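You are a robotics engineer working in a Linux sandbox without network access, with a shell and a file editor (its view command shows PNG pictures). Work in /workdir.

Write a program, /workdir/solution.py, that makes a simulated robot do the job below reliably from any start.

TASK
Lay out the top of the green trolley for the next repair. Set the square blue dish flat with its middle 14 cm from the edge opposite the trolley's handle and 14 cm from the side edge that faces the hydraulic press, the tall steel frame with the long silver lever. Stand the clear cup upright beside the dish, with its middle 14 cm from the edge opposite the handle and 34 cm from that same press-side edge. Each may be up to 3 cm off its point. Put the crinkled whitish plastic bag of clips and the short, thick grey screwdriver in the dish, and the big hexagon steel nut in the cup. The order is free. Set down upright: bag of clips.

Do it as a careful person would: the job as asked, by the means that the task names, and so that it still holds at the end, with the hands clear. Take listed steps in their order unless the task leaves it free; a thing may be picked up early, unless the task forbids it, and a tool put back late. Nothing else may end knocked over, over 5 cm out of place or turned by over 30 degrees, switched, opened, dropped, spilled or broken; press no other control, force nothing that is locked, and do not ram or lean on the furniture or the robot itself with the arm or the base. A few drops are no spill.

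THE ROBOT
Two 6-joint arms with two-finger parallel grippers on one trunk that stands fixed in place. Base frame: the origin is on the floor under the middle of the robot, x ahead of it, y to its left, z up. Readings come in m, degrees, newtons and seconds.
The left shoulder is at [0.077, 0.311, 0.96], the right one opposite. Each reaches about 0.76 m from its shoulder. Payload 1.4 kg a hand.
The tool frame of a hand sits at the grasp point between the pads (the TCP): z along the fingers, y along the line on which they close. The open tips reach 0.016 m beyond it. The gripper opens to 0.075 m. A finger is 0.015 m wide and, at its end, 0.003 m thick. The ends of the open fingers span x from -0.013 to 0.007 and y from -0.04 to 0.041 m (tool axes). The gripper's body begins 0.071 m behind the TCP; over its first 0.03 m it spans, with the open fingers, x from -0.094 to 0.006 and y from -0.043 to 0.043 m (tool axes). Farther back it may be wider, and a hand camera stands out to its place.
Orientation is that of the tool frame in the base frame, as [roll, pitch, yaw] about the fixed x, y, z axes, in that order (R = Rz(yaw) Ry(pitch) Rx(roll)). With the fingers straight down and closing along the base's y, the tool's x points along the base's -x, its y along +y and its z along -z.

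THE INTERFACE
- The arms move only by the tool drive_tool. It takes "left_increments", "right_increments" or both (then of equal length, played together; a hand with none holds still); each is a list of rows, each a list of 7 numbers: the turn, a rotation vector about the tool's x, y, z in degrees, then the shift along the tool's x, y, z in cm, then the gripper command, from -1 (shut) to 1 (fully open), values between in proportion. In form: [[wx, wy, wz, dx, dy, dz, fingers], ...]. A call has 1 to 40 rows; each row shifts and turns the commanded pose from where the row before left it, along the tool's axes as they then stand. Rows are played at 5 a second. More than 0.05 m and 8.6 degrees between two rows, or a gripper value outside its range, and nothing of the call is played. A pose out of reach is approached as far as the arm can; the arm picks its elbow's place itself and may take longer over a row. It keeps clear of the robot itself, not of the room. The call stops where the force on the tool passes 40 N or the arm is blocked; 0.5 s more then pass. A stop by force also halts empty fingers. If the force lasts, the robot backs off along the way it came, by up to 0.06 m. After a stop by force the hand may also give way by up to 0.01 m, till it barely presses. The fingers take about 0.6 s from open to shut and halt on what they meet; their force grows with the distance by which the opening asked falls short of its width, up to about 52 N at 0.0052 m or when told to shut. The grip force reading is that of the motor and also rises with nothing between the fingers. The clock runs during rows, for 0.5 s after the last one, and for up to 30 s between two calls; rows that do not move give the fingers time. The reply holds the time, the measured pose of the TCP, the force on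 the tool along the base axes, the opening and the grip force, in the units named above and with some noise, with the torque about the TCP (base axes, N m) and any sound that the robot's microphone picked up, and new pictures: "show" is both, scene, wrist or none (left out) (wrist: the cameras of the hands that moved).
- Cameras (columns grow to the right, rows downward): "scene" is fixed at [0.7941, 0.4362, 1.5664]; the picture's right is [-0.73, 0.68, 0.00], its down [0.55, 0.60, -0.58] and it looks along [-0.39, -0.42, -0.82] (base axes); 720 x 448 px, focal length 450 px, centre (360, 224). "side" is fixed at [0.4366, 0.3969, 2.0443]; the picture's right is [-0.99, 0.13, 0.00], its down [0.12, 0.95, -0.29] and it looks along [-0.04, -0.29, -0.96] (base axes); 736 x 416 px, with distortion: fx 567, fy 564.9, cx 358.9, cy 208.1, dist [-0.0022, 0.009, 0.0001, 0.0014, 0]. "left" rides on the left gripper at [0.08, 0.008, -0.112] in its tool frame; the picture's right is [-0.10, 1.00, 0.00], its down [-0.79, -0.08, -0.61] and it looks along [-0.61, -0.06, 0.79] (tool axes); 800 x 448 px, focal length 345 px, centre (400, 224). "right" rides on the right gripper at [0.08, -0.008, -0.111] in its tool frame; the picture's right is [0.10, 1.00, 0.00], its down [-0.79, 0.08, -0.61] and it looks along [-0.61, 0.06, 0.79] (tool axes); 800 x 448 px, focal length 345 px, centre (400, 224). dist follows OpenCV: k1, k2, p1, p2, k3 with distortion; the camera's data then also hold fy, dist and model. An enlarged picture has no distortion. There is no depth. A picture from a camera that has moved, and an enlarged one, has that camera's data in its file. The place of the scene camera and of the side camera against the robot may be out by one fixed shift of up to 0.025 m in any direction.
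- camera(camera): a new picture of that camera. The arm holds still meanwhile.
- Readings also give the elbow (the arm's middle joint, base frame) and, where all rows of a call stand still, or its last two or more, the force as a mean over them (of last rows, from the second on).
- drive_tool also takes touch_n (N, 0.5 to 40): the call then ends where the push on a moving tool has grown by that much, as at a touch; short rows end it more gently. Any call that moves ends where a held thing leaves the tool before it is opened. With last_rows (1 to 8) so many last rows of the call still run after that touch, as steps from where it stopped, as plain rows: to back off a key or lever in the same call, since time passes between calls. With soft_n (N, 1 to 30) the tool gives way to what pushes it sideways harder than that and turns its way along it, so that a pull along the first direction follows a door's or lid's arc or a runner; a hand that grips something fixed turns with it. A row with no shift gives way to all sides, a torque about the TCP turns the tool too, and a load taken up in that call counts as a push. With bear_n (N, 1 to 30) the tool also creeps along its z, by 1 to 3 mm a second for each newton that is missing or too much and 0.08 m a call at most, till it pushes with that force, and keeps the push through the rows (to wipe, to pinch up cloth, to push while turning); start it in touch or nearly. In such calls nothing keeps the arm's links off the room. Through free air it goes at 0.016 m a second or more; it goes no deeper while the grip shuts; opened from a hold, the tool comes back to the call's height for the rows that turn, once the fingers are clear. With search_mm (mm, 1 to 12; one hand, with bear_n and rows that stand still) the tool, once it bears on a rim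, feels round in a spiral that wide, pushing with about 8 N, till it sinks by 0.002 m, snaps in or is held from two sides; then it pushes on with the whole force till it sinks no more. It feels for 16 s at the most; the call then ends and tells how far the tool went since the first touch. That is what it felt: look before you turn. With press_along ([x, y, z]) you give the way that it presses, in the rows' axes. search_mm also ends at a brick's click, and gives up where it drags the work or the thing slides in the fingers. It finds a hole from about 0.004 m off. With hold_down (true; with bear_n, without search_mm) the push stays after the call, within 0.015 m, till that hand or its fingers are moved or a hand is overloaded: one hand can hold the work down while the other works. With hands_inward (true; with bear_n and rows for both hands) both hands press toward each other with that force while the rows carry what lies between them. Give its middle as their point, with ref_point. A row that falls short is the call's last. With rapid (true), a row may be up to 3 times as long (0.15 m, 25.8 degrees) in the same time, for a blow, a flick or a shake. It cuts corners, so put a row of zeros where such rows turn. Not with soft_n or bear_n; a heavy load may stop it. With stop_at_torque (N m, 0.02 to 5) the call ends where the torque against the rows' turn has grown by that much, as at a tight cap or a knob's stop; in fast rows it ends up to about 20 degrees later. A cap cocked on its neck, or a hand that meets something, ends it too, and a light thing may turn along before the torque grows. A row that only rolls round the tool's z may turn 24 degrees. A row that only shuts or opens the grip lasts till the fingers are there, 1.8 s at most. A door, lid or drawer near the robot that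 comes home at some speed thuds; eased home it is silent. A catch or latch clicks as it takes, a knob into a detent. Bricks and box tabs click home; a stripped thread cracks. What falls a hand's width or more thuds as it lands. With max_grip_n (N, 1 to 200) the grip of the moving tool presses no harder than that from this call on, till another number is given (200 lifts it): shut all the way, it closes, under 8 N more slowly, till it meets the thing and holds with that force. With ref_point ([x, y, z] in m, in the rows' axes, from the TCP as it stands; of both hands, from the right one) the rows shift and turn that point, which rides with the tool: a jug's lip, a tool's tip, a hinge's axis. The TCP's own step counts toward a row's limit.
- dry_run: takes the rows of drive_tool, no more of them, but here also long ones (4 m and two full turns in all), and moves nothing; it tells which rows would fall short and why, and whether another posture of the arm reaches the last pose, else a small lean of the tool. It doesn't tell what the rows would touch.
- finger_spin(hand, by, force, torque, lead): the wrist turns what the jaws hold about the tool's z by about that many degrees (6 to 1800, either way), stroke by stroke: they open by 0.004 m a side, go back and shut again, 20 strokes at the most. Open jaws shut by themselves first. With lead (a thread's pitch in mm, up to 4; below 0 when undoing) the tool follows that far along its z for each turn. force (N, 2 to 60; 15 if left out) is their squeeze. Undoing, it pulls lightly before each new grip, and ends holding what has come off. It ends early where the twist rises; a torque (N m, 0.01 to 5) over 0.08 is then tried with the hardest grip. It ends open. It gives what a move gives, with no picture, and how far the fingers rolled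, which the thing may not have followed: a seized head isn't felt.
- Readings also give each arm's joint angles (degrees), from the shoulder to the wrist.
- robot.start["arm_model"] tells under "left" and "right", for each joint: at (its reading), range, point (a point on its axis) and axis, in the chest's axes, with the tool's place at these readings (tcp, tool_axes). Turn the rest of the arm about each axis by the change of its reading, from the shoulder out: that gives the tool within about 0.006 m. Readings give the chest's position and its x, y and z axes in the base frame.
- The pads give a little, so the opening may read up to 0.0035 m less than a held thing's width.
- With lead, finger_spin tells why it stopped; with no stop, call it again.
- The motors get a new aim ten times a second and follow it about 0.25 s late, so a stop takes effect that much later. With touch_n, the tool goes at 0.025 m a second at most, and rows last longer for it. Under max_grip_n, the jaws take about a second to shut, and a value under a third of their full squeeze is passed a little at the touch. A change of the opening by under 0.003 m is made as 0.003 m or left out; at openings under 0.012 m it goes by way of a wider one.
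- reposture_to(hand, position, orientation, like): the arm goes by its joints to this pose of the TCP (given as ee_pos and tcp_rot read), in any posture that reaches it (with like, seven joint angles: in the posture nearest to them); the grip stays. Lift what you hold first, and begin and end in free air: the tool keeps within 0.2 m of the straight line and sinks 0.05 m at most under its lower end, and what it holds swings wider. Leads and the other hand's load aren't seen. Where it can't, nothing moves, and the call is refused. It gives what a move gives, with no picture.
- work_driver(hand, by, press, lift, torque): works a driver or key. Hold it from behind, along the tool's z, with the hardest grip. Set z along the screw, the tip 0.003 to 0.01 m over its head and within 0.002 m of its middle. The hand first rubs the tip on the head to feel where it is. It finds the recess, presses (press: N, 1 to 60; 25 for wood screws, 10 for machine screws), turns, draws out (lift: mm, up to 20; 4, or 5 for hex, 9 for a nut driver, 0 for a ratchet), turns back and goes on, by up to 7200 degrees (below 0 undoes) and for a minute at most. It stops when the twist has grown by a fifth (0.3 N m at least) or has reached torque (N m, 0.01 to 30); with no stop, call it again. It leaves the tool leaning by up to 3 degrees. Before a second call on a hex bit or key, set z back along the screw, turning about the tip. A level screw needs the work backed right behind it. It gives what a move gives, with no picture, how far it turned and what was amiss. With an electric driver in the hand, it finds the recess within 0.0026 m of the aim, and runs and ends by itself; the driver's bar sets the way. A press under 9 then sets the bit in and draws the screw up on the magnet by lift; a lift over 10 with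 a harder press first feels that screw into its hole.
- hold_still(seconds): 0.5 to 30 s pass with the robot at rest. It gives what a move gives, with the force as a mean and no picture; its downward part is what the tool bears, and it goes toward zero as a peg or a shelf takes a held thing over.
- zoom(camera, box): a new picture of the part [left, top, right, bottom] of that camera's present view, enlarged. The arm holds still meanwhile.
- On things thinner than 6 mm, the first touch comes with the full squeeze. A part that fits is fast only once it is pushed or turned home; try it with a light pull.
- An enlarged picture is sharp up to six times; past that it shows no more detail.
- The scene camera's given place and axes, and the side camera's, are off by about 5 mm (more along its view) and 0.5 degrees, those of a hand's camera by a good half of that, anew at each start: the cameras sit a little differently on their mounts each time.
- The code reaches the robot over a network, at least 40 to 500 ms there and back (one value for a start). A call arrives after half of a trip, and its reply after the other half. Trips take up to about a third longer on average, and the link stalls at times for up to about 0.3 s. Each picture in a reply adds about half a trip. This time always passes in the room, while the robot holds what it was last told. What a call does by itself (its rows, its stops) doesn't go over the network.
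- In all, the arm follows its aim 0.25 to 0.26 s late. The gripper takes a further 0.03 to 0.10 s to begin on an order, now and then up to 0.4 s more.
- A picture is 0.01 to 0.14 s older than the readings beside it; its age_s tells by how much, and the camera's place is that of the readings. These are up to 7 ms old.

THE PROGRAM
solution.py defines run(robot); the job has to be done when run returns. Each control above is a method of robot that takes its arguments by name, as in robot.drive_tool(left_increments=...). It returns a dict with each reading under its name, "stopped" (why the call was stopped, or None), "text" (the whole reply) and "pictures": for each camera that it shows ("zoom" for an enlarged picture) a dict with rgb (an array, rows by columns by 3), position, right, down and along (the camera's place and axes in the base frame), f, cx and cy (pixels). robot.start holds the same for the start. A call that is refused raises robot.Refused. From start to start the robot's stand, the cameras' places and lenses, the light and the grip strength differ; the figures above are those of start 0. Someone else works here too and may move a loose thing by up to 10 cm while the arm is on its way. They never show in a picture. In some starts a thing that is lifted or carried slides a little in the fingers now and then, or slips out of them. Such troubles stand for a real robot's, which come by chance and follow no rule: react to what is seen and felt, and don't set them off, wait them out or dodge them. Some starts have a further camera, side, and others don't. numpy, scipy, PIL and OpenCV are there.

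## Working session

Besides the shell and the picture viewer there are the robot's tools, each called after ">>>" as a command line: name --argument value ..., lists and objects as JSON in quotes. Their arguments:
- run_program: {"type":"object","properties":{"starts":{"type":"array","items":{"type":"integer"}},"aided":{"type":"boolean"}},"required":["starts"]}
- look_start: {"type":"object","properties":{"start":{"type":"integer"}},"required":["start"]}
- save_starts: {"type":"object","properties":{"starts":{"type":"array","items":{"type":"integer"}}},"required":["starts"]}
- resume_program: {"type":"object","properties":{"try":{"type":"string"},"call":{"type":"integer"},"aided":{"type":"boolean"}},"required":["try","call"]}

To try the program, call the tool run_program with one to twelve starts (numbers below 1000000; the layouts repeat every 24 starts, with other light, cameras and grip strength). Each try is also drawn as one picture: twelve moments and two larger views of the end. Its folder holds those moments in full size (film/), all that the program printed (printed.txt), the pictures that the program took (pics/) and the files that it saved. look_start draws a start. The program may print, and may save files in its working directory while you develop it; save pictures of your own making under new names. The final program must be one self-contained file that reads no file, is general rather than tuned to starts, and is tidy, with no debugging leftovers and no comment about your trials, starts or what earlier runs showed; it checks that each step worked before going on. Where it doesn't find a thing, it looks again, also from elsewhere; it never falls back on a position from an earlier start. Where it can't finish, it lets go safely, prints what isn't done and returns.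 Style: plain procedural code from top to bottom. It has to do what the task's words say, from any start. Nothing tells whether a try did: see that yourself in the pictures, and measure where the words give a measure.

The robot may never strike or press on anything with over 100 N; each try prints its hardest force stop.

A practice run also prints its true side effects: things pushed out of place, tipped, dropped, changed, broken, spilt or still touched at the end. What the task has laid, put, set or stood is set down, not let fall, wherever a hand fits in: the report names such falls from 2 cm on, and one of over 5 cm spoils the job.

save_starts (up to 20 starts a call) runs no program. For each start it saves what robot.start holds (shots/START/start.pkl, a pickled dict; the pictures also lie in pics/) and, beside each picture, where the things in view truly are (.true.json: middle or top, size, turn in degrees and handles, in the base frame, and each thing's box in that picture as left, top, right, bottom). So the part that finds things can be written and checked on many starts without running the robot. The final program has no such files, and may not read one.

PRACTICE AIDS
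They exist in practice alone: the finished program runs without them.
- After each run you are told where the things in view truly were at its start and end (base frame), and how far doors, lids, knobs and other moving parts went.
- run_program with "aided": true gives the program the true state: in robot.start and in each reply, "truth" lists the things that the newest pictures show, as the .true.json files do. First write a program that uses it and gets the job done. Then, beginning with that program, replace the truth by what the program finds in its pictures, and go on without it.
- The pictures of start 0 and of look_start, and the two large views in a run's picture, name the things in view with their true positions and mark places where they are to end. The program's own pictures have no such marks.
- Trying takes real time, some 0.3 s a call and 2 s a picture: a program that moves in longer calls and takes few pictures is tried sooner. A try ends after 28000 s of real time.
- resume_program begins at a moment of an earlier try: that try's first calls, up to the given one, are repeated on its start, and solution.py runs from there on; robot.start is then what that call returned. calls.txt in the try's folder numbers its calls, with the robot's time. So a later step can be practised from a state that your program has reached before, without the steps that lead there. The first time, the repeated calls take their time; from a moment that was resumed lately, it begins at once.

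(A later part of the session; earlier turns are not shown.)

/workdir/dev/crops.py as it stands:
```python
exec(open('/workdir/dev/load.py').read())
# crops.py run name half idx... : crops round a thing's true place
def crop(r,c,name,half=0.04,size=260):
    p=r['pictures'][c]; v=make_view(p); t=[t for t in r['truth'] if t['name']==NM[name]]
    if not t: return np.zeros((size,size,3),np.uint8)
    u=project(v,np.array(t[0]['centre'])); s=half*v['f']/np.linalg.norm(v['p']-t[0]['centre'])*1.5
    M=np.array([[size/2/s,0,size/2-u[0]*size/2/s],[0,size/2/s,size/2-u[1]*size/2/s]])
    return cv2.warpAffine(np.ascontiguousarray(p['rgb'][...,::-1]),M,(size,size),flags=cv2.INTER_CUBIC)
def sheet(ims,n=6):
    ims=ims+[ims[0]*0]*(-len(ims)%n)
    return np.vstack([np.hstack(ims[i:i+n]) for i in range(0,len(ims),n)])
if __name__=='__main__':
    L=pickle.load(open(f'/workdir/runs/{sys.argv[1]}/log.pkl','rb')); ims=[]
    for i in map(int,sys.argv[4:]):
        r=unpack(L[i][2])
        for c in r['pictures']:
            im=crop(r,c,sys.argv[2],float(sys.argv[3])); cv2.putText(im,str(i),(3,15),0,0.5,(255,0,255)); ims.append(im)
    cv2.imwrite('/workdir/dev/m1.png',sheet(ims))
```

View /workdir/runs/008_start3/film.png

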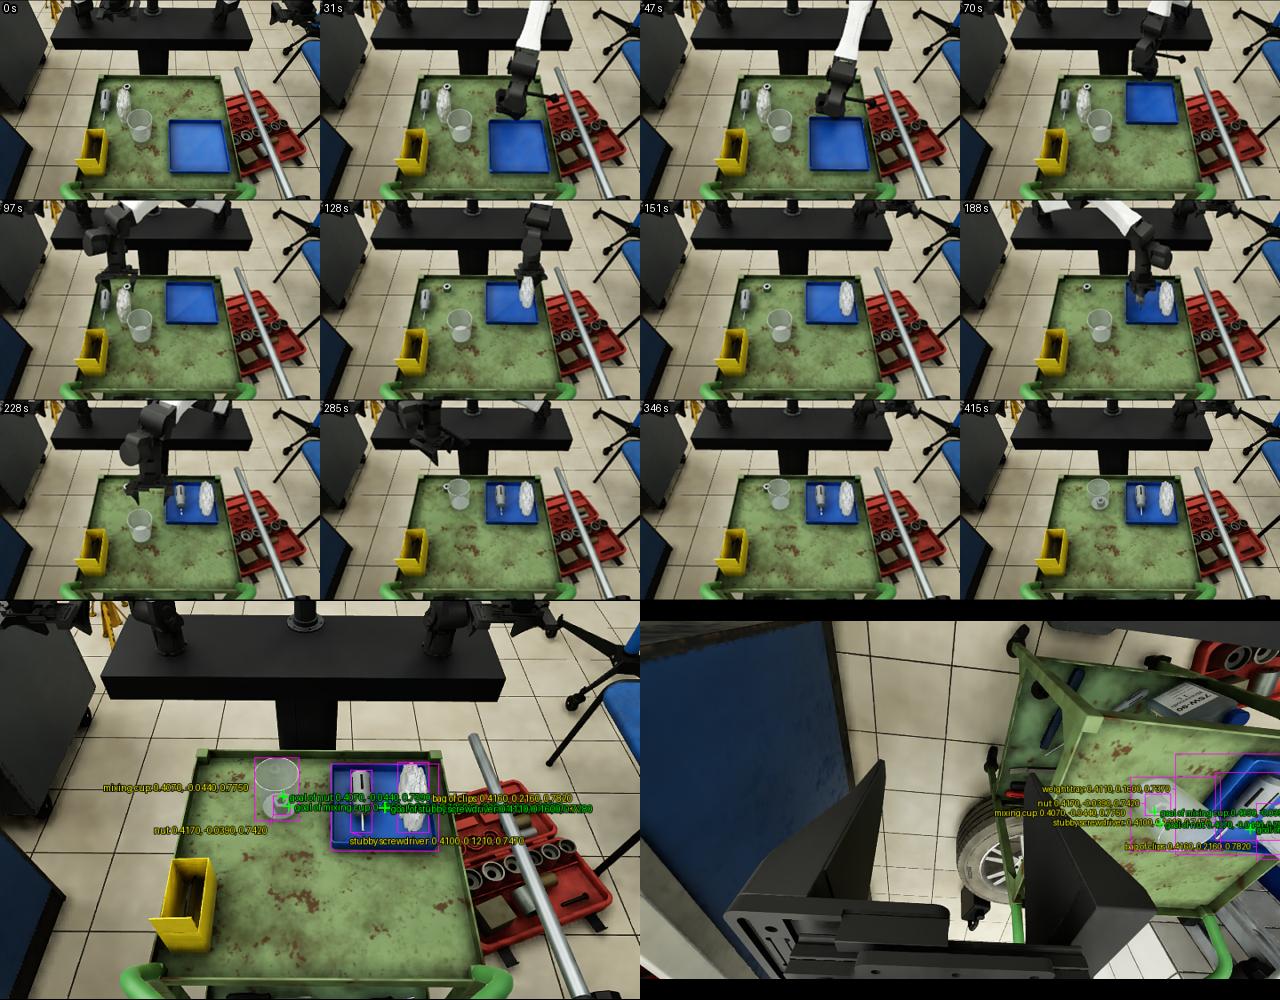

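```bash
cd /workdir && grep -E '^\[1(4[4-9]|5[0-2]|6[0-7])\]' runs/008_start3/trace.txt | cut -c1-200; python3 dev/crops.py 008_start3 nut 0.05 146 147 148 150 151 152 161 165 176 180 185 191; grep -E '^\[(5[7-9]|6[0-9]|7[0-3])\]' runs/008_start2/trace.txt | cut -c1-200
```

```text
[144] locate 4 dis[0,1]59/25/55/43 car[1,4]16/0/51/38 cup[-1,1]112/102/118/114 nut[-1,0]125/125/73/127 bag[0,2]41/9/60/82 scr[-1,0]28/29/79/80 
[144] PLAN nut [-0.176 -0.135  0.     0.   ] left pick [-0.175 -0.134  0.033] [-120.  -10.] put [-0.109 -0.075  0.153] [-90. -10.] via [-0.142 -0.105  0.153]
[145] drive l t285 [-0.175 -0.134  0.19 ] [-120.  -10.    0.] err [1.8 0.2 1.4] [-0.2 -0.3  0.4] F [-5.9, 9.9, -2.9] gap 0.0748 
[146]   hand view l (148, 0.97) [ 0.2 -1.2  2.7] [ 2.5 -0.7 -0. ] 5
[148] locate 3 dis[-2,2]0/61/47 car[1,4]0/52/39 cup[0,1]2/127/88 nut[0,-1]129/75/126 bag[0,1]0/60/82 scr[-1,0]0/81/80 
[149] drive l t292 [-0.174 -0.135  0.062] [-120.  -10.    0.] err [ 0.1 -0.2  0.8] [ 0.  -0.2 -0.2] F [-1.9, 1.4, 1.2] gap 0.0507 
[150]   hand view l (24, 1.0) [-1.3  2.7 -1.5] [-0.4 -0.6 -0.1] 5
[152] cup filled False
[152] locate 3 dis[-2,2]0/61/47 car[1,4]0/53/38 cup[-1,1]1/118/71 nut?[0,-1]129/75/126 bag[0,2]0/60/81 scr[-1,0]0/80/80 
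[160] drive l t323 [-0.174 -0.134  0.19 ] [-150.  -10.    0.] err [0.3 1.  1.5] [-0.7 -0.3  0.2] F [-4.5, 7.0, -2.7] gap 0.0748 
[161]   hand view l (115, 0.93) [ 3.5 -0.6 -0. ] [ 1.1  0.2 -0. ] 5
[163] locate 3 dis[-2,2]0/61/47 car[1,4]0/52/39 cup[0,1]19/127/113 nut[0,0]129/75/128 bag[0,2]0/60/82 scr[-1,0]0/81/80 
[164] drive l t330 [-0.173 -0.134  0.062] [-150.  -10.    0.] err [-1.5 -1.7  1.8] [-0.2 -0.1 -0.2] F [0.6, -0.7, 0.7] gap 0.0507 
[165]   hand view l (67, 0.96) [-1.7  2.2  1.9] [ 0.6 -0.7  0.1] 5
[167] cup filled False
[167] locate 3 dis[-2,2]0/61/47 car[1,4]0/52/38 cup[-2,0]29/86/45 nut?[0,0]129/75/128 bag[0,1]0/60/82 scr[-1,0]0/81/80 
[57] fingers 0 {'max_grip_n': 14} -> 0.0482 15.4 [-0.068 -0.132  0.066]
[58] drive r t97 [-0.068 -0.132  0.114] [  2. -40.  -0.] err [-0.8  0.1 -2.1] [-0.   0.5  0.1] F [0.5, -0.5, -3.2] gap 0.0482 
[59] drive r t102 [-0.107  0.179  0.111] [  1. -40.  -0.] err [-0.3 -1.5  0.6] [-0.1  0.1  0.2] F [-4.5, -10.8, -1.7] gap 0.0479 
[60]      truth bag [-0.109  0.175  0.089] yaw 89.0 tilt 6 foot 0.029
[60]   hand view r (98, 0.99) [-0.3 -2.5 -6.2] [-0.3 -0.3 -0.1] 3
[62] locate 3 dis[-1,0]24/20/55 car[0,5]0/47/35 cup[0,0]22/112/134 nut[2,1]0/0/128 scr[0,0]0/80/72 
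[63] drive r t105 [-0.107  0.179  0.106] [  1. -40.  -1.] err [-0.4 -0.1 -1.1] [-0.   0.1  0. ] F [-5.2, -10.8, -0.8] gap 0.0479 
[64] drive r t107 [-0.107  0.179  0.088] [  1. -40.  -0.] err [-0.5 -0.7 -4.4] [-0.4  0.4 -0.4] F [0.1, 0.6, 1.3] gap 0.0479 
[65] drive r t108 [-0.107  0.179  0.076] [  1. -40.  -0.] err [ 0.4 -0.4  0.7] [-0.2  0.2  0.1] F [-0.9, 0.6, 0.2] gap 0.0479 
[66] drive r t110 [-0.107  0.179  0.07 ] [  1. -40.  -0.] err [1.7 1.2 2.3] [ 0.1 -0.8 -0.1] F [1.5, 1.0, 2.2] gap 0.0479 
[67] drive r t111 [-0.107  0.179  0.066] [  1. -40.  -0.] err [3.1 0.  4.9] [ 0.1 -0.8 -0.1] F [-5.9, -11.3, 2.8] gap 0.0479 
[69] fingers 0.075 {} -> 0.0749 0.1 [-0.103  0.179  0.073]
[70] drive r t115 [-0.103  0.179  0.108] [  1. -40.  -0.] err [ 0.5 -0.2 -3.7] [-0.1  0.3  0.1] F [-0.5, -0.5, -2.1] gap 0.0749 
[71] drive r t117 [-0.103  0.179  0.2  ] [  1. -40.  -0.] err [-0.8 -2.1 -4.6] [ 0.8 -0.8  0.7] F [2.7, 4.0, -1.8] gap 0.0749 
[72] drive r t123 [-0.246 -0.398  0.29 ] [0. 0. 0.] err [-1.  -0.6 -0.5] [-0.1  0.2  0.2] F [-0.9, 0.3, 0.0] gap 0.0749 
[73]      truth bag [-0.108  0.182  0.057] yaw 89.0 tilt 0 foot 0.004
[73]   hand view l (158, 0.92) [ 1.2  1.4 -0.1] [-0.1  0.1 -0.1] 3
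```

View /workdir/dev/m1.png

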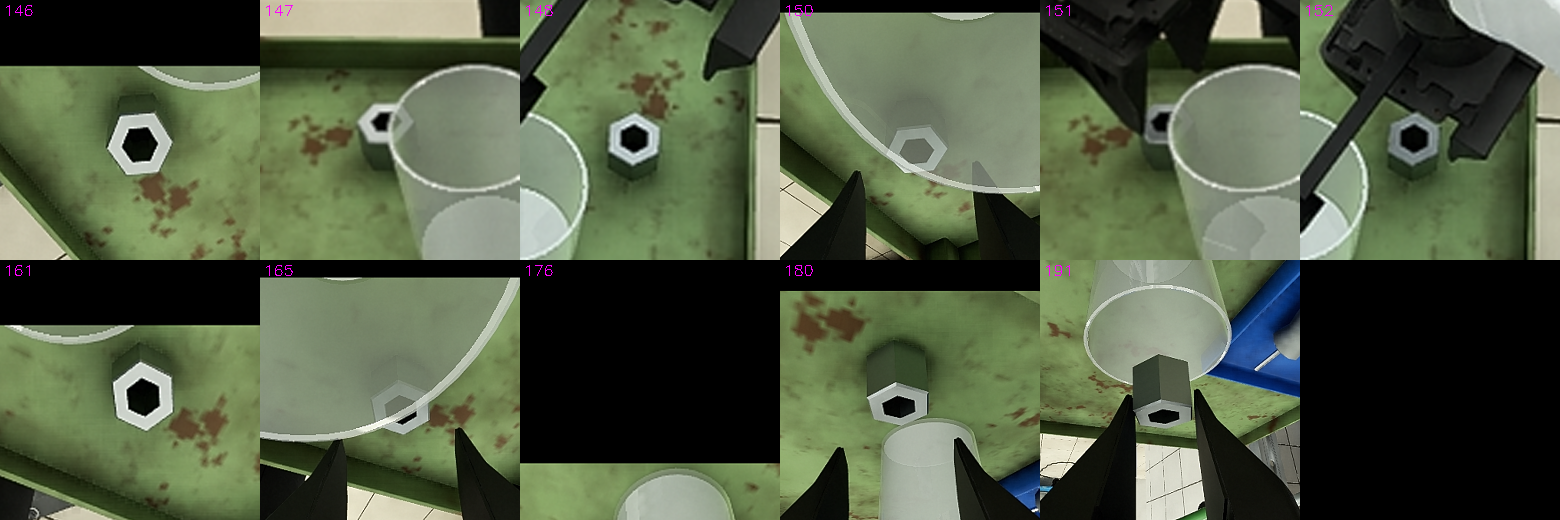

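```bash
cd /workdir && ls src dev runs && wc -l src/*.py && cat src/a_head.py src/b_views.py src/c_shapes.py
```

```text
dev:
_all.py
back.pkl
build.sh
col.py
crops.py
exp_head.py
fing.py
kin.py
lag.pkl
load.py
m1.png
m2.png
m3.png
mont.py
prof.py
rect.py
reg.pkl
sim_a.txt
sim_b.txt
t.png
t_back.py
t_back2.py
t_back3.py
t_back4.py
t_bag.py
t_bag2.py
t_cup.py
t_dims.py
t_find.py
t_lag.py
t_lag2.py
t_lag3.py
t_lag4.py
t_lev.py
t_nut.py
t_off.py
t_plan.py
t_reg.py
t_rim.py
t_sim.py
t_tip.py
t_tip2.py
tail.py
tile.py
tr.sh

runs:
003_start2
004_start4
005_start0
005_start1
005_start11
005_start14
005_start22
005_start6
005_start8
005_start9
006_start0
006_start2
007_start0
007_start2
008_start1
008_start2
008_start3

src:
a_head.py
b_views.py
c_shapes.py
d_find.py
e_arms.py
f_look.py
g_plan.py
h_act.py
   84 src/a_head.py
  211 src/b_views.py
   58 src/c_shapes.py
  223 src/d_find.py
  180 src/e_arms.py
  112 src/f_look.py
  263 src/g_plan.py
  183 src/h_act.py
 1314 total
import itertools

import cv2
import numpy as np
from scipy.optimize import least_squares
from scipy.spatial.transform import Rotation

# The trolley frame has its origin in the middle of the top's floor, x toward the handle and z up.
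TOP_HALF = np.array([0.2415, 0.2615])   # to the middle of the rim
TOP_HEIGHT = 0.725
RIM_HEIGHT, RIM_HALF_WIDTH = 0.022, 0.004
MAP_STEP = 0.0015
UP = np.array([0.0, 0.0, 1.0])


# ---------------------------------------------------------------- geometry

def turn(degrees):
    """Rotation matrix (or stack of them) of a rotation vector given in degrees."""
    matrices = Rotation.from_rotvec(np.reshape(degrees, (-1, 3)), degrees=True).as_matrix()
    return matrices.reshape(np.shape(degrees) + (3,))


def turn_of(matrix):
    return Rotation.from_matrix(matrix.reshape(-1, 3, 3)).as_rotvec(degrees=True).reshape(matrix.shape[:-1])


def yawed(degrees):
    return turn(np.multiply.outer(degrees, UP))


def wrapped(degrees, period=360):
    return (degrees + period / 2) % period - period / 2


def frame(position, axes):
    """Pose matrix (or stack of them) with this origin and these axes."""
    pose = np.zeros(np.broadcast_shapes(np.shape(position)[:-1], axes.shape[:-2]) + (4, 4))
    pose[..., :3, :3], pose[..., :3, 3], pose[..., 3, 3] = axes, position, 1
    return pose


def frame_at(place):
    """The pose of a place, which is x, y, z and a heading."""
    place = np.asarray(place, float)
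    return frame(place[..., :3], yawed(place[..., 3]))


def posed(points, pose):
    return points @ np.swapaxes(pose[..., :3, :3], -1, -2) + pose[..., None, :3, 3]


def placed(points, place):
    return posed(points, frame_at(place))


def raised(pose, height):
    return frame(height * UP, np.eye(3)) @ pose


def pose_gap(pose, goal):
    """The shift (m) and the turn (degrees) that lead from a pose to a goal."""
    swing = turn_of(goal[..., :3, :3] @ np.swapaxes(pose[..., :3, :3], -1, -2))
    return np.concatenate([goal[..., :3, 3] - pose[..., :3, 3], swing], -1)


def grid(*axes):
    return np.stack(np.meshgrid(*axes, indexing="ij"), -1).reshape(-1, len(axes)).astype(float)


def climb(score, guess, spread, rounds=10, count=120):
    """Cross-entropy search for the best parameters near a guess; score takes a stack of them."""
    random = np.random.default_rng(0)
    best, spread = np.array(guess, float), np.array(spread, float)
    middle = best
    for _ in range(rounds):
        trials = np.vstack([best, middle, middle + spread * random.standard_normal((count, len(best)))])
        values = score(trials)
        elite = trials[np.argsort(-values)[:count // 8]]
        best, middle = elite[0], elite.mean(0)
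        spread = 0.35 * spread + 0.65 * elite.std(0)
    return best, values.max()


# ---------------------------------------------------------------- pictures

def make_view(picture):
    """A picture with its camera, its log colour ratios and its plain colour classes."""
    rgb = cv2.GaussianBlur(picture["rgb"].astype(np.float32), (0, 0), 0.7)
    red, green, blue = np.moveaxis(np.log(rgb + 6), -1, 0)
    axes = np.array([picture["right"], picture["down"], picture["along"]], float).T
    view = {"rgb": rgb, "p": np.array(picture["position"], float), "R": turn(turn_of(axes)),
            "f": picture["f"], "c": np.array([picture["cx"], picture["cy"]]) - 0.5,
            "light": green, "g_r": green - red, "g_b": green - blue}
    paint = (view["g_b"] > 0.22) & (view["g_r"] > 0) & (view["g_r"] < 0.28) & (green > np.log(70))
    view["paint"] = [np.median(view[key][paint]) if paint.sum() > 300 else usual
                     for key, usual in (("g_r", 0.12), ("g_b", 0.39), ("light", 5.0))]
    view["green"] = paint
    return view


def project(view, points):
    """Pixel places of points; those behind the camera land far outside the picture."""
    local = (points - view["p"]) @ view["R"]
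    depth = local[..., 2:]
    return np.where(depth > 0.01, view["c"] + view["f"] * local[..., :2] / np.maximum(depth, 0.01), -1e4)


def sample(image, pixels, outside=0.0):
    """Bilinear values of an image at pixel places of any shape."""
    flat = np.clip(pixels, -1e4, 1e4).reshape(-1, 2).astype(np.float32)
    padded = np.resize(flat, (-(-len(flat) // 1024), 1024, 2))
    values = cv2.remap(image.astype(np.float32, copy=False), padded, None, cv2.INTER_LINEAR,
                       borderValue=outside)
    return values.reshape(-1)[:len(flat)].reshape(pixels.shape[:-1])


def moved_view(view, change):
    """The view with its camera shifted (m) and turned (degrees) by six numbers."""
    return {**view, "p": view["p"] + change[:3], "R": turn(change[3:]) @ view["R"]}


def camera_pose(view):
    return frame(view["p"], view["R"])


def seen_from(view, pose):
    """The view with its camera at this pose."""
    return {**view, "p": pose[:3, 3], "R": pose[:3, :3]}


# ---------------------------------------------------------------- the trolley

def rim_points(offset, height):
    """Points along the four sides of the top, this far outside the rim's middle."""
    along = np.linspace(-0.85, 0.85, 40)[:, None]
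    sides = [axis * (TOP_HALF + offset) * sign + axis[::-1] * TOP_HALF * along
             for axis in np.eye(2) for sign in (-1, 1)]
    return np.dstack([sides, np.full((4, 40), height)])


def find_trolley(view):
    """Rough place of the green top in the base frame, and how much of its handle the view shows."""
    step = 0.006
    xs, ys = np.arange(-0.2, 1.3, step), np.arange(-0.75, 0.75, step)
    pixels = project(view, grid(xs, ys, [TOP_HEIGHT + RIM_HEIGHT])).reshape(len(xs), len(ys), 2)
    blue = (view["g_b"] < -0.2) & (view["g_r"] > 0.25) & (view["light"] > np.log(75))
    top = sample(view["green"] + 0.6 * blue - 0.4, pixels)
    handle = sample((view["g_r"] > view["paint"][0] + 0.17) & (view["g_b"] > view["paint"][1])
                    & (view["light"] > np.log(80)), project(view, grid(xs, ys, [TOP_HEIGHT + 0.16])))
    handle = handle.reshape(top.shape)
    cells = grid(np.arange(-70, 71), np.arange(-70, 71)) * step
    found = []
    for yaw in np.arange(-90, 90, 3):
        beyond = (np.abs(cells @ yawed(yaw)[:2, :2]) - TOP_HALF).max(1).reshape(141, 141)
        fit = cv2.filter2D(top, -1, np.float32(beyond < 0) - np.float32((beyond >= 0) & (beyond < 0.04)),
                           borderType=cv2.BORDER_CONSTANT)
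        i, j = np.unravel_index(fit.argmax(), fit.shape)
        found.append((fit.max(), xs[i], ys[j], yaw))
    _, x, y, yaw = max(found)
    sides = []
    for quarter in (0, 90, 180, 270):
        local = (grid(xs, ys) - [x, y]) @ yawed(yaw + quarter)[:2, :2]
        beside = (local[:, 0] > 0.27) & (local[:, 0] < 0.45) & (np.abs(local[:, 1]) < 0.2)
        sides.append(handle.ravel()[beside].sum())
    return np.array([x, y, TOP_HEIGHT, wrapped(yaw + 90 * np.argmax(sides))]), max(sides)


def fit_rim(view):
    """The view with its camera set so that the rim lies on its bright line, and how well it does."""
    greenness = view["rgb"] @ np.float32([-0.5, 1, -0.5])
    greenness = np.clip(greenness / np.median(greenness[view["green"]]), 0, 1.5)
    middle = rim_points(0, RIM_HEIGHT)
    outward = project(view, rim_points(0.002, RIM_HEIGHT)) - project(view, middle)
    outward /= np.linalg.norm(outward, axis=-1, keepdims=True) + 1e-9
    pixel = np.linalg.norm(view["p"]) / view["f"]
    toward = view["p"] / np.linalg.norm(view["p"])

    def seen(trial):
        """Shift x, y, shift along the view and a turn about the trolley's middle."""
        shift = trial[:, None, :3] * [1, 1, 0] + trial[:, None, 2:3] * toward
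        return (middle.reshape(-1, 3) @ turn(trial[:, 3:]).transpose(0, 2, 1) + shift)

    def contrast(trial, image, reach):
        pixels = project(view, seen(trial)).reshape(-1, 4, 40, 2)
        on, out, inner = (sample(image, pixels + k * reach * outward, np.nan) for k in (0, 1, -1))
        ridge = np.clip(on - out, -0.3, 0.4) + np.clip(on - inner, -0.3, 0.3)
        return np.nan_to_num(ridge).mean((1, 2)) - 0.004 * (trial[:, 3:5] ** 2).sum(1)

    soft = cv2.GaussianBlur(greenness, (0, 0), 0.002 / pixel)
    shifts = np.arange(-0.036, 0.037, 0.004)
    trials = grid(shifts, shifts, np.arange(-0.04, 0.041, 0.02), [0], [0], np.arange(-3, 3.1, 1))
    values = contrast(trials, soft, 0.007 / pixel)
    fits = [climb(lambda t: contrast(t, greenness, 0.004 / pixel), start,
                  [0.002, 0.002, 0.01, 0.3, 0.3, 0.5], 16) for start in trials[np.argsort(-values)[:6]]]
    best, quality = max(fits, key=lambda fit: fit[1])
    back = turn(best[3:])
    shift = best[:3] * [1, 1, 0] + best[2] * toward
    return {**view, "p": (view["p"] - shift) @ back, "R": back.T @ view["R"]}, quality


# ---------------------------------------------------------------- the map of the top's floor

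def map_points():
    xs, ys = (np.arange(-half, half, MAP_STEP) for half in TOP_HALF)
    return grid(xs, ys, [0]).reshape(len(xs), len(ys), 3)


def floor_pattern(view):
    """The rust and stains on the floor, laid out on the map, and the weight of each cell."""
    points = map_points()
    pixels = project(view, points)
    g_r, g_b, light = view["paint"]
    floor = ((view["g_b"] > 0.62 * g_b) & (view["g_b"] < 2.1 * g_b) & (view["g_r"] < g_r + 0.17)
             & (view["light"] > light - 1.2))
    floor = cv2.erode(cv2.morphologyEx(np.uint8(floor), cv2.MORPH_CLOSE, np.ones((3, 3))), np.ones((5, 5)))
    at_rim = points + (view["p"] - points) * RIM_HEIGHT / max(view["p"][2], 0.04)
    clear = (np.maximum(np.abs(at_rim), np.abs(points))[..., :2] < TOP_HALF - 0.012).all(-1)
    ray = np.linalg.norm(points - view["p"], axis=-1)
    blur = ray * ray / view["p"][2] / view["f"]
    valid = np.float32((sample(floor, pixels) > 0.99) & clear & (blur < 0.008))
    stains = view["g_r"] + 0.5 * view["light"]
    sharp, soft = (sample(cv2.GaussianBlur(stains, (0, 0), s), pixels) for s in (0.5, 1.8))
    flat = np.where(blur < 0.0007, soft, sharp) * valid
    near, wide = (cv2.GaussianBlur(flat, (0, 0), s) / (cv2.GaussianBlur(valid, (0, 0), s) + 1e-4)
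                  for s in (0.8, 6))
    return np.float32(np.tanh((near - wide) / 0.12) * valid), np.float32(valid / (blur + 0.001) ** 2)


def extend_map(floor_map, view):
    """Adds to the map what this view shows of the floor where the map is still blank."""
    pattern, weight = floor_pattern(view)
    fresh = (weight > 0) & ~floor_map["known"]
    floor_map["pattern"][fresh] = pattern[fresh]
    floor_map["known"] |= fresh


def match_floor(floor_map, view, reach):
    """Places on the map of patches of the view's floor, with the pixels where they are seen."""
    pattern, weight = floor_pattern(view)
    points, half, cells = map_points(), 14, int(reach / MAP_STEP)
    known = np.pad(floor_map["pattern"], cells + half)
    known = known + np.float32(np.random.default_rng(0).normal(0, 0.01, known.shape))
    pattern, usable = np.pad(pattern, half), np.pad(weight > 0, half)
    share = cv2.blur(np.float32(weight > 0), (2 * half + 1,) * 2, borderType=cv2.BORDER_CONSTANT)
    stride = 7 if (share > 0.6).sum() < 15000 else 12
    places, pixels = [], []
    for i, j in np.argwhere(share[::stride, ::stride] > 0.6) * stride:
        patch = pattern[i:i + 2 * half + 1, j:j + 2 * half + 1]
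        area = known[i:i + 2 * (half + cells) + 1, j:j + 2 * (half + cells) + 1]
        likeness = cv2.matchTemplate(area, patch, cv2.TM_CCOEFF_NORMED)
        a, b = np.unravel_index(likeness.argmax(), likeness.shape)
        if likeness[a, b] < 0.55 or min(a, b) == 0 or max(a, b) == 2 * cells:
            continue
        fine = [(v[2] - v[0]) / (4 * v[1] - 2 * v[0] - 2 * v[2] + 1e-9)
                for v in (likeness[a - 1:a + 2, b], likeness[a, b - 1:b + 2])]
        places.append(points[i, j] + MAP_STEP * np.array([a + fine[0] - cells, b + fine[1] - cells, 0]))
        pixels.append(project(view, points[i, j]))
    return np.reshape(places, (-1, 3)), np.reshape(pixels, (-1, 2))


def floor_misfit(view, places, pixels):
    """How far the rays of these pixels meet the floor from where the map has them."""
    rays = np.c_[(pixels - view["c"]) / view["f"], np.ones(len(pixels))] @ view["R"].T
    hits = view["p"] + rays * (view["p"][2] / np.maximum(-rays[:, 2:], 1e-3))
    return (hits - places)[:, :2]


def register(floor_map, view, shift_doubt, turn_doubt):
    """The view with its camera placed by the floor's pattern, or None where that isn't seen."""
    doubt = np.repeat([shift_doubt, turn_doubt], 3)
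    change = np.zeros(6)
    wide = min(0.09, 2.5 * shift_doubt + 2.5 * np.radians(turn_doubt) * np.linalg.norm(view["p"]))
    for reach in (wide, 0.012, 0.006):
        places, pixels = match_floor(floor_map, moved_view(view, change), reach)
        if len(places) < 8:
            return None
        if reach == wide:
            start = floor_misfit(view, places, pixels) + places[:, :2]
            _, agree = cv2.estimateAffine2D(start, places[:, :2].copy(), ransacReprojThreshold=0.006)
            if agree is None or agree.sum() < 6:
                return None
            places, pixels = places[agree.ravel() > 0], pixels[agree.ravel() > 0]
        blur = 0.0005 + 0.0005 * ((places - view["p"]) ** 2).sum(1, keepdims=True) / view["p"][2] * 345 / view["f"]

        def misfit(trial):
            return np.r_[(floor_misfit(moved_view(view, trial), places, pixels) / blur).ravel(), trial / doubt]

        change = least_squares(misfit, change, x_scale=doubt, loss="soft_l1", f_scale=1.5).x
    good = np.linalg.norm(misfit(change)[:-6].reshape(-1, 2), axis=1) < 2
    if good.sum() < 10 or good.mean() < 0.6:
        return None
    return {**moved_view(view, change), "matches": int(good.sum()), "share": good.mean()}


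# ---------------------------------------------------------------- shapes

def box_ring(x0, x1, y0, y1, z):
    return np.array([[x0, y0, z], [x1, y0, z], [x1, y1, z], [x0, y1, z]])


def round_ring(rx, ry, z, corners=24):
    angles = np.arange(corners) * 2 * np.pi / corners
    return np.c_[rx * np.cos(angles), ry * np.sin(angles), np.full(corners, z)]


def rod(stations, height):
    """Rings along x, from (x, radius) pairs, about an axis at this height."""
    return np.array([round_ring(r, r, x, 12)[:, [2, 0, 1]] + height * UP for x, r in stations])


def skin(rings, step):
    """Points about one step apart on the surface that joins a stack of rings."""
    points = []
    for low, high in zip(rings[:-1], rings[1:]):
        for ring in np.linspace(low, high, 2 + int(np.linalg.norm(high - low, axis=1).max() / step)):
            for a, b in zip(ring, np.roll(ring, -1, 0)):
                points.append(np.linspace(a, b, 1 + int(np.linalg.norm(b - a) / step), endpoint=False))
    return np.vstack(points)


# Each shape is a list of convex parts, each part a stack of rings; z = 0 is what it rests on.
DISH_HALF, DISH_HEIGHT, DISH_FLOOR = 0.1, 0.025, 0.003
CUP_FOOT, CUP_MOUTH, CUP_HEIGHT = 0.036, 0.042, 0.1
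NUT_RADIUS, NUT_HEIGHT = 0.0165, 0.027
SHAPES = {
    "dish": [np.array([box_ring(-0.099, 0.099, -0.099, 0.099, z) for z in (0, DISH_HEIGHT)])],
    "cup": [np.array([round_ring(CUP_FOOT, CUP_FOOT, 0), round_ring(CUP_MOUTH, CUP_MOUTH, CUP_HEIGHT)])],
    "bag": [np.array([round_ring(*ring) for ring in (
        (0.061, 0.021, 0), (0.067, 0.0255, 0.02), (0.068, 0.0265, 0.045), (0.064, 0.025, 0.07),
        (0.052, 0.02, 0.088), (0.022, 0.012, 0.102), (0.02, 0.001, 0.103))])],
    "screwdriver": [rod([(-0.0725, 0.014), (-0.064, 0.0205), (-0.012, 0.0205), (0.028, 0.016), (0.0325, 0.01)], 0.018),
                    rod([(0.0325, 0.0025), (0.0725, 0.0025)], 0.018)],
    "nut": [np.array([round_ring(r, r, z, 12) for r, z in
                      ((NUT_RADIUS, 0), (NUT_RADIUS, NUT_HEIGHT), (0.008, NUT_HEIGHT))])],
    "carton": [np.array([box_ring(-0.065, 0.065, -0.031, 0.031, z) for z in (0, 0.09)])],
}
SKINS = {name: np.vstack([skin(part, 0.002) for part in parts]) for name, parts in SHAPES.items()}
SYMMETRY = {"dish": 90, "cup": 1e-6, "bag": 180, "screwdriver": 360, "nut": 1e-6, "carton": 180}


def hand_parts(gap):
    """The fingers, the body, the wrist and the camera on its stalk, in the tool frame."""
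    sections = [(0.016, -0.007, 0, 0.003), (-0.011, -0.030, 0, 0.008), (-0.034, -0.049, 0.001, 0.017),
                (-0.047, -0.067, 0.002, 0.024), (-0.058, -0.094, 0.003, 0.031), (-0.072, -0.094, 0.003, 0.031)]
    fingers = [np.array([box_ring(back, 0.007, side * (gap / 2 + inner), side * (gap / 2 + outer), z)
                         for z, back, inner, outer in sections]) for side in (-1, 1)]
    body = np.array([box_ring(-0.094, 0.007, -0.044, 0.044, z) for z in (-0.063, -0.095)])
    wrist = np.array([round_ring(r, r, z, 12) - [0.044, 0, 0] for r, z in ((0.033, -0.095), (0.045, -0.25))])
    camera = rod([(-0.01, 0.008), (0.065, 0.008), (0.07, 0.022), (0.102, 0.022)], -0.124)
    return fingers + [body, wrist, camera]
```

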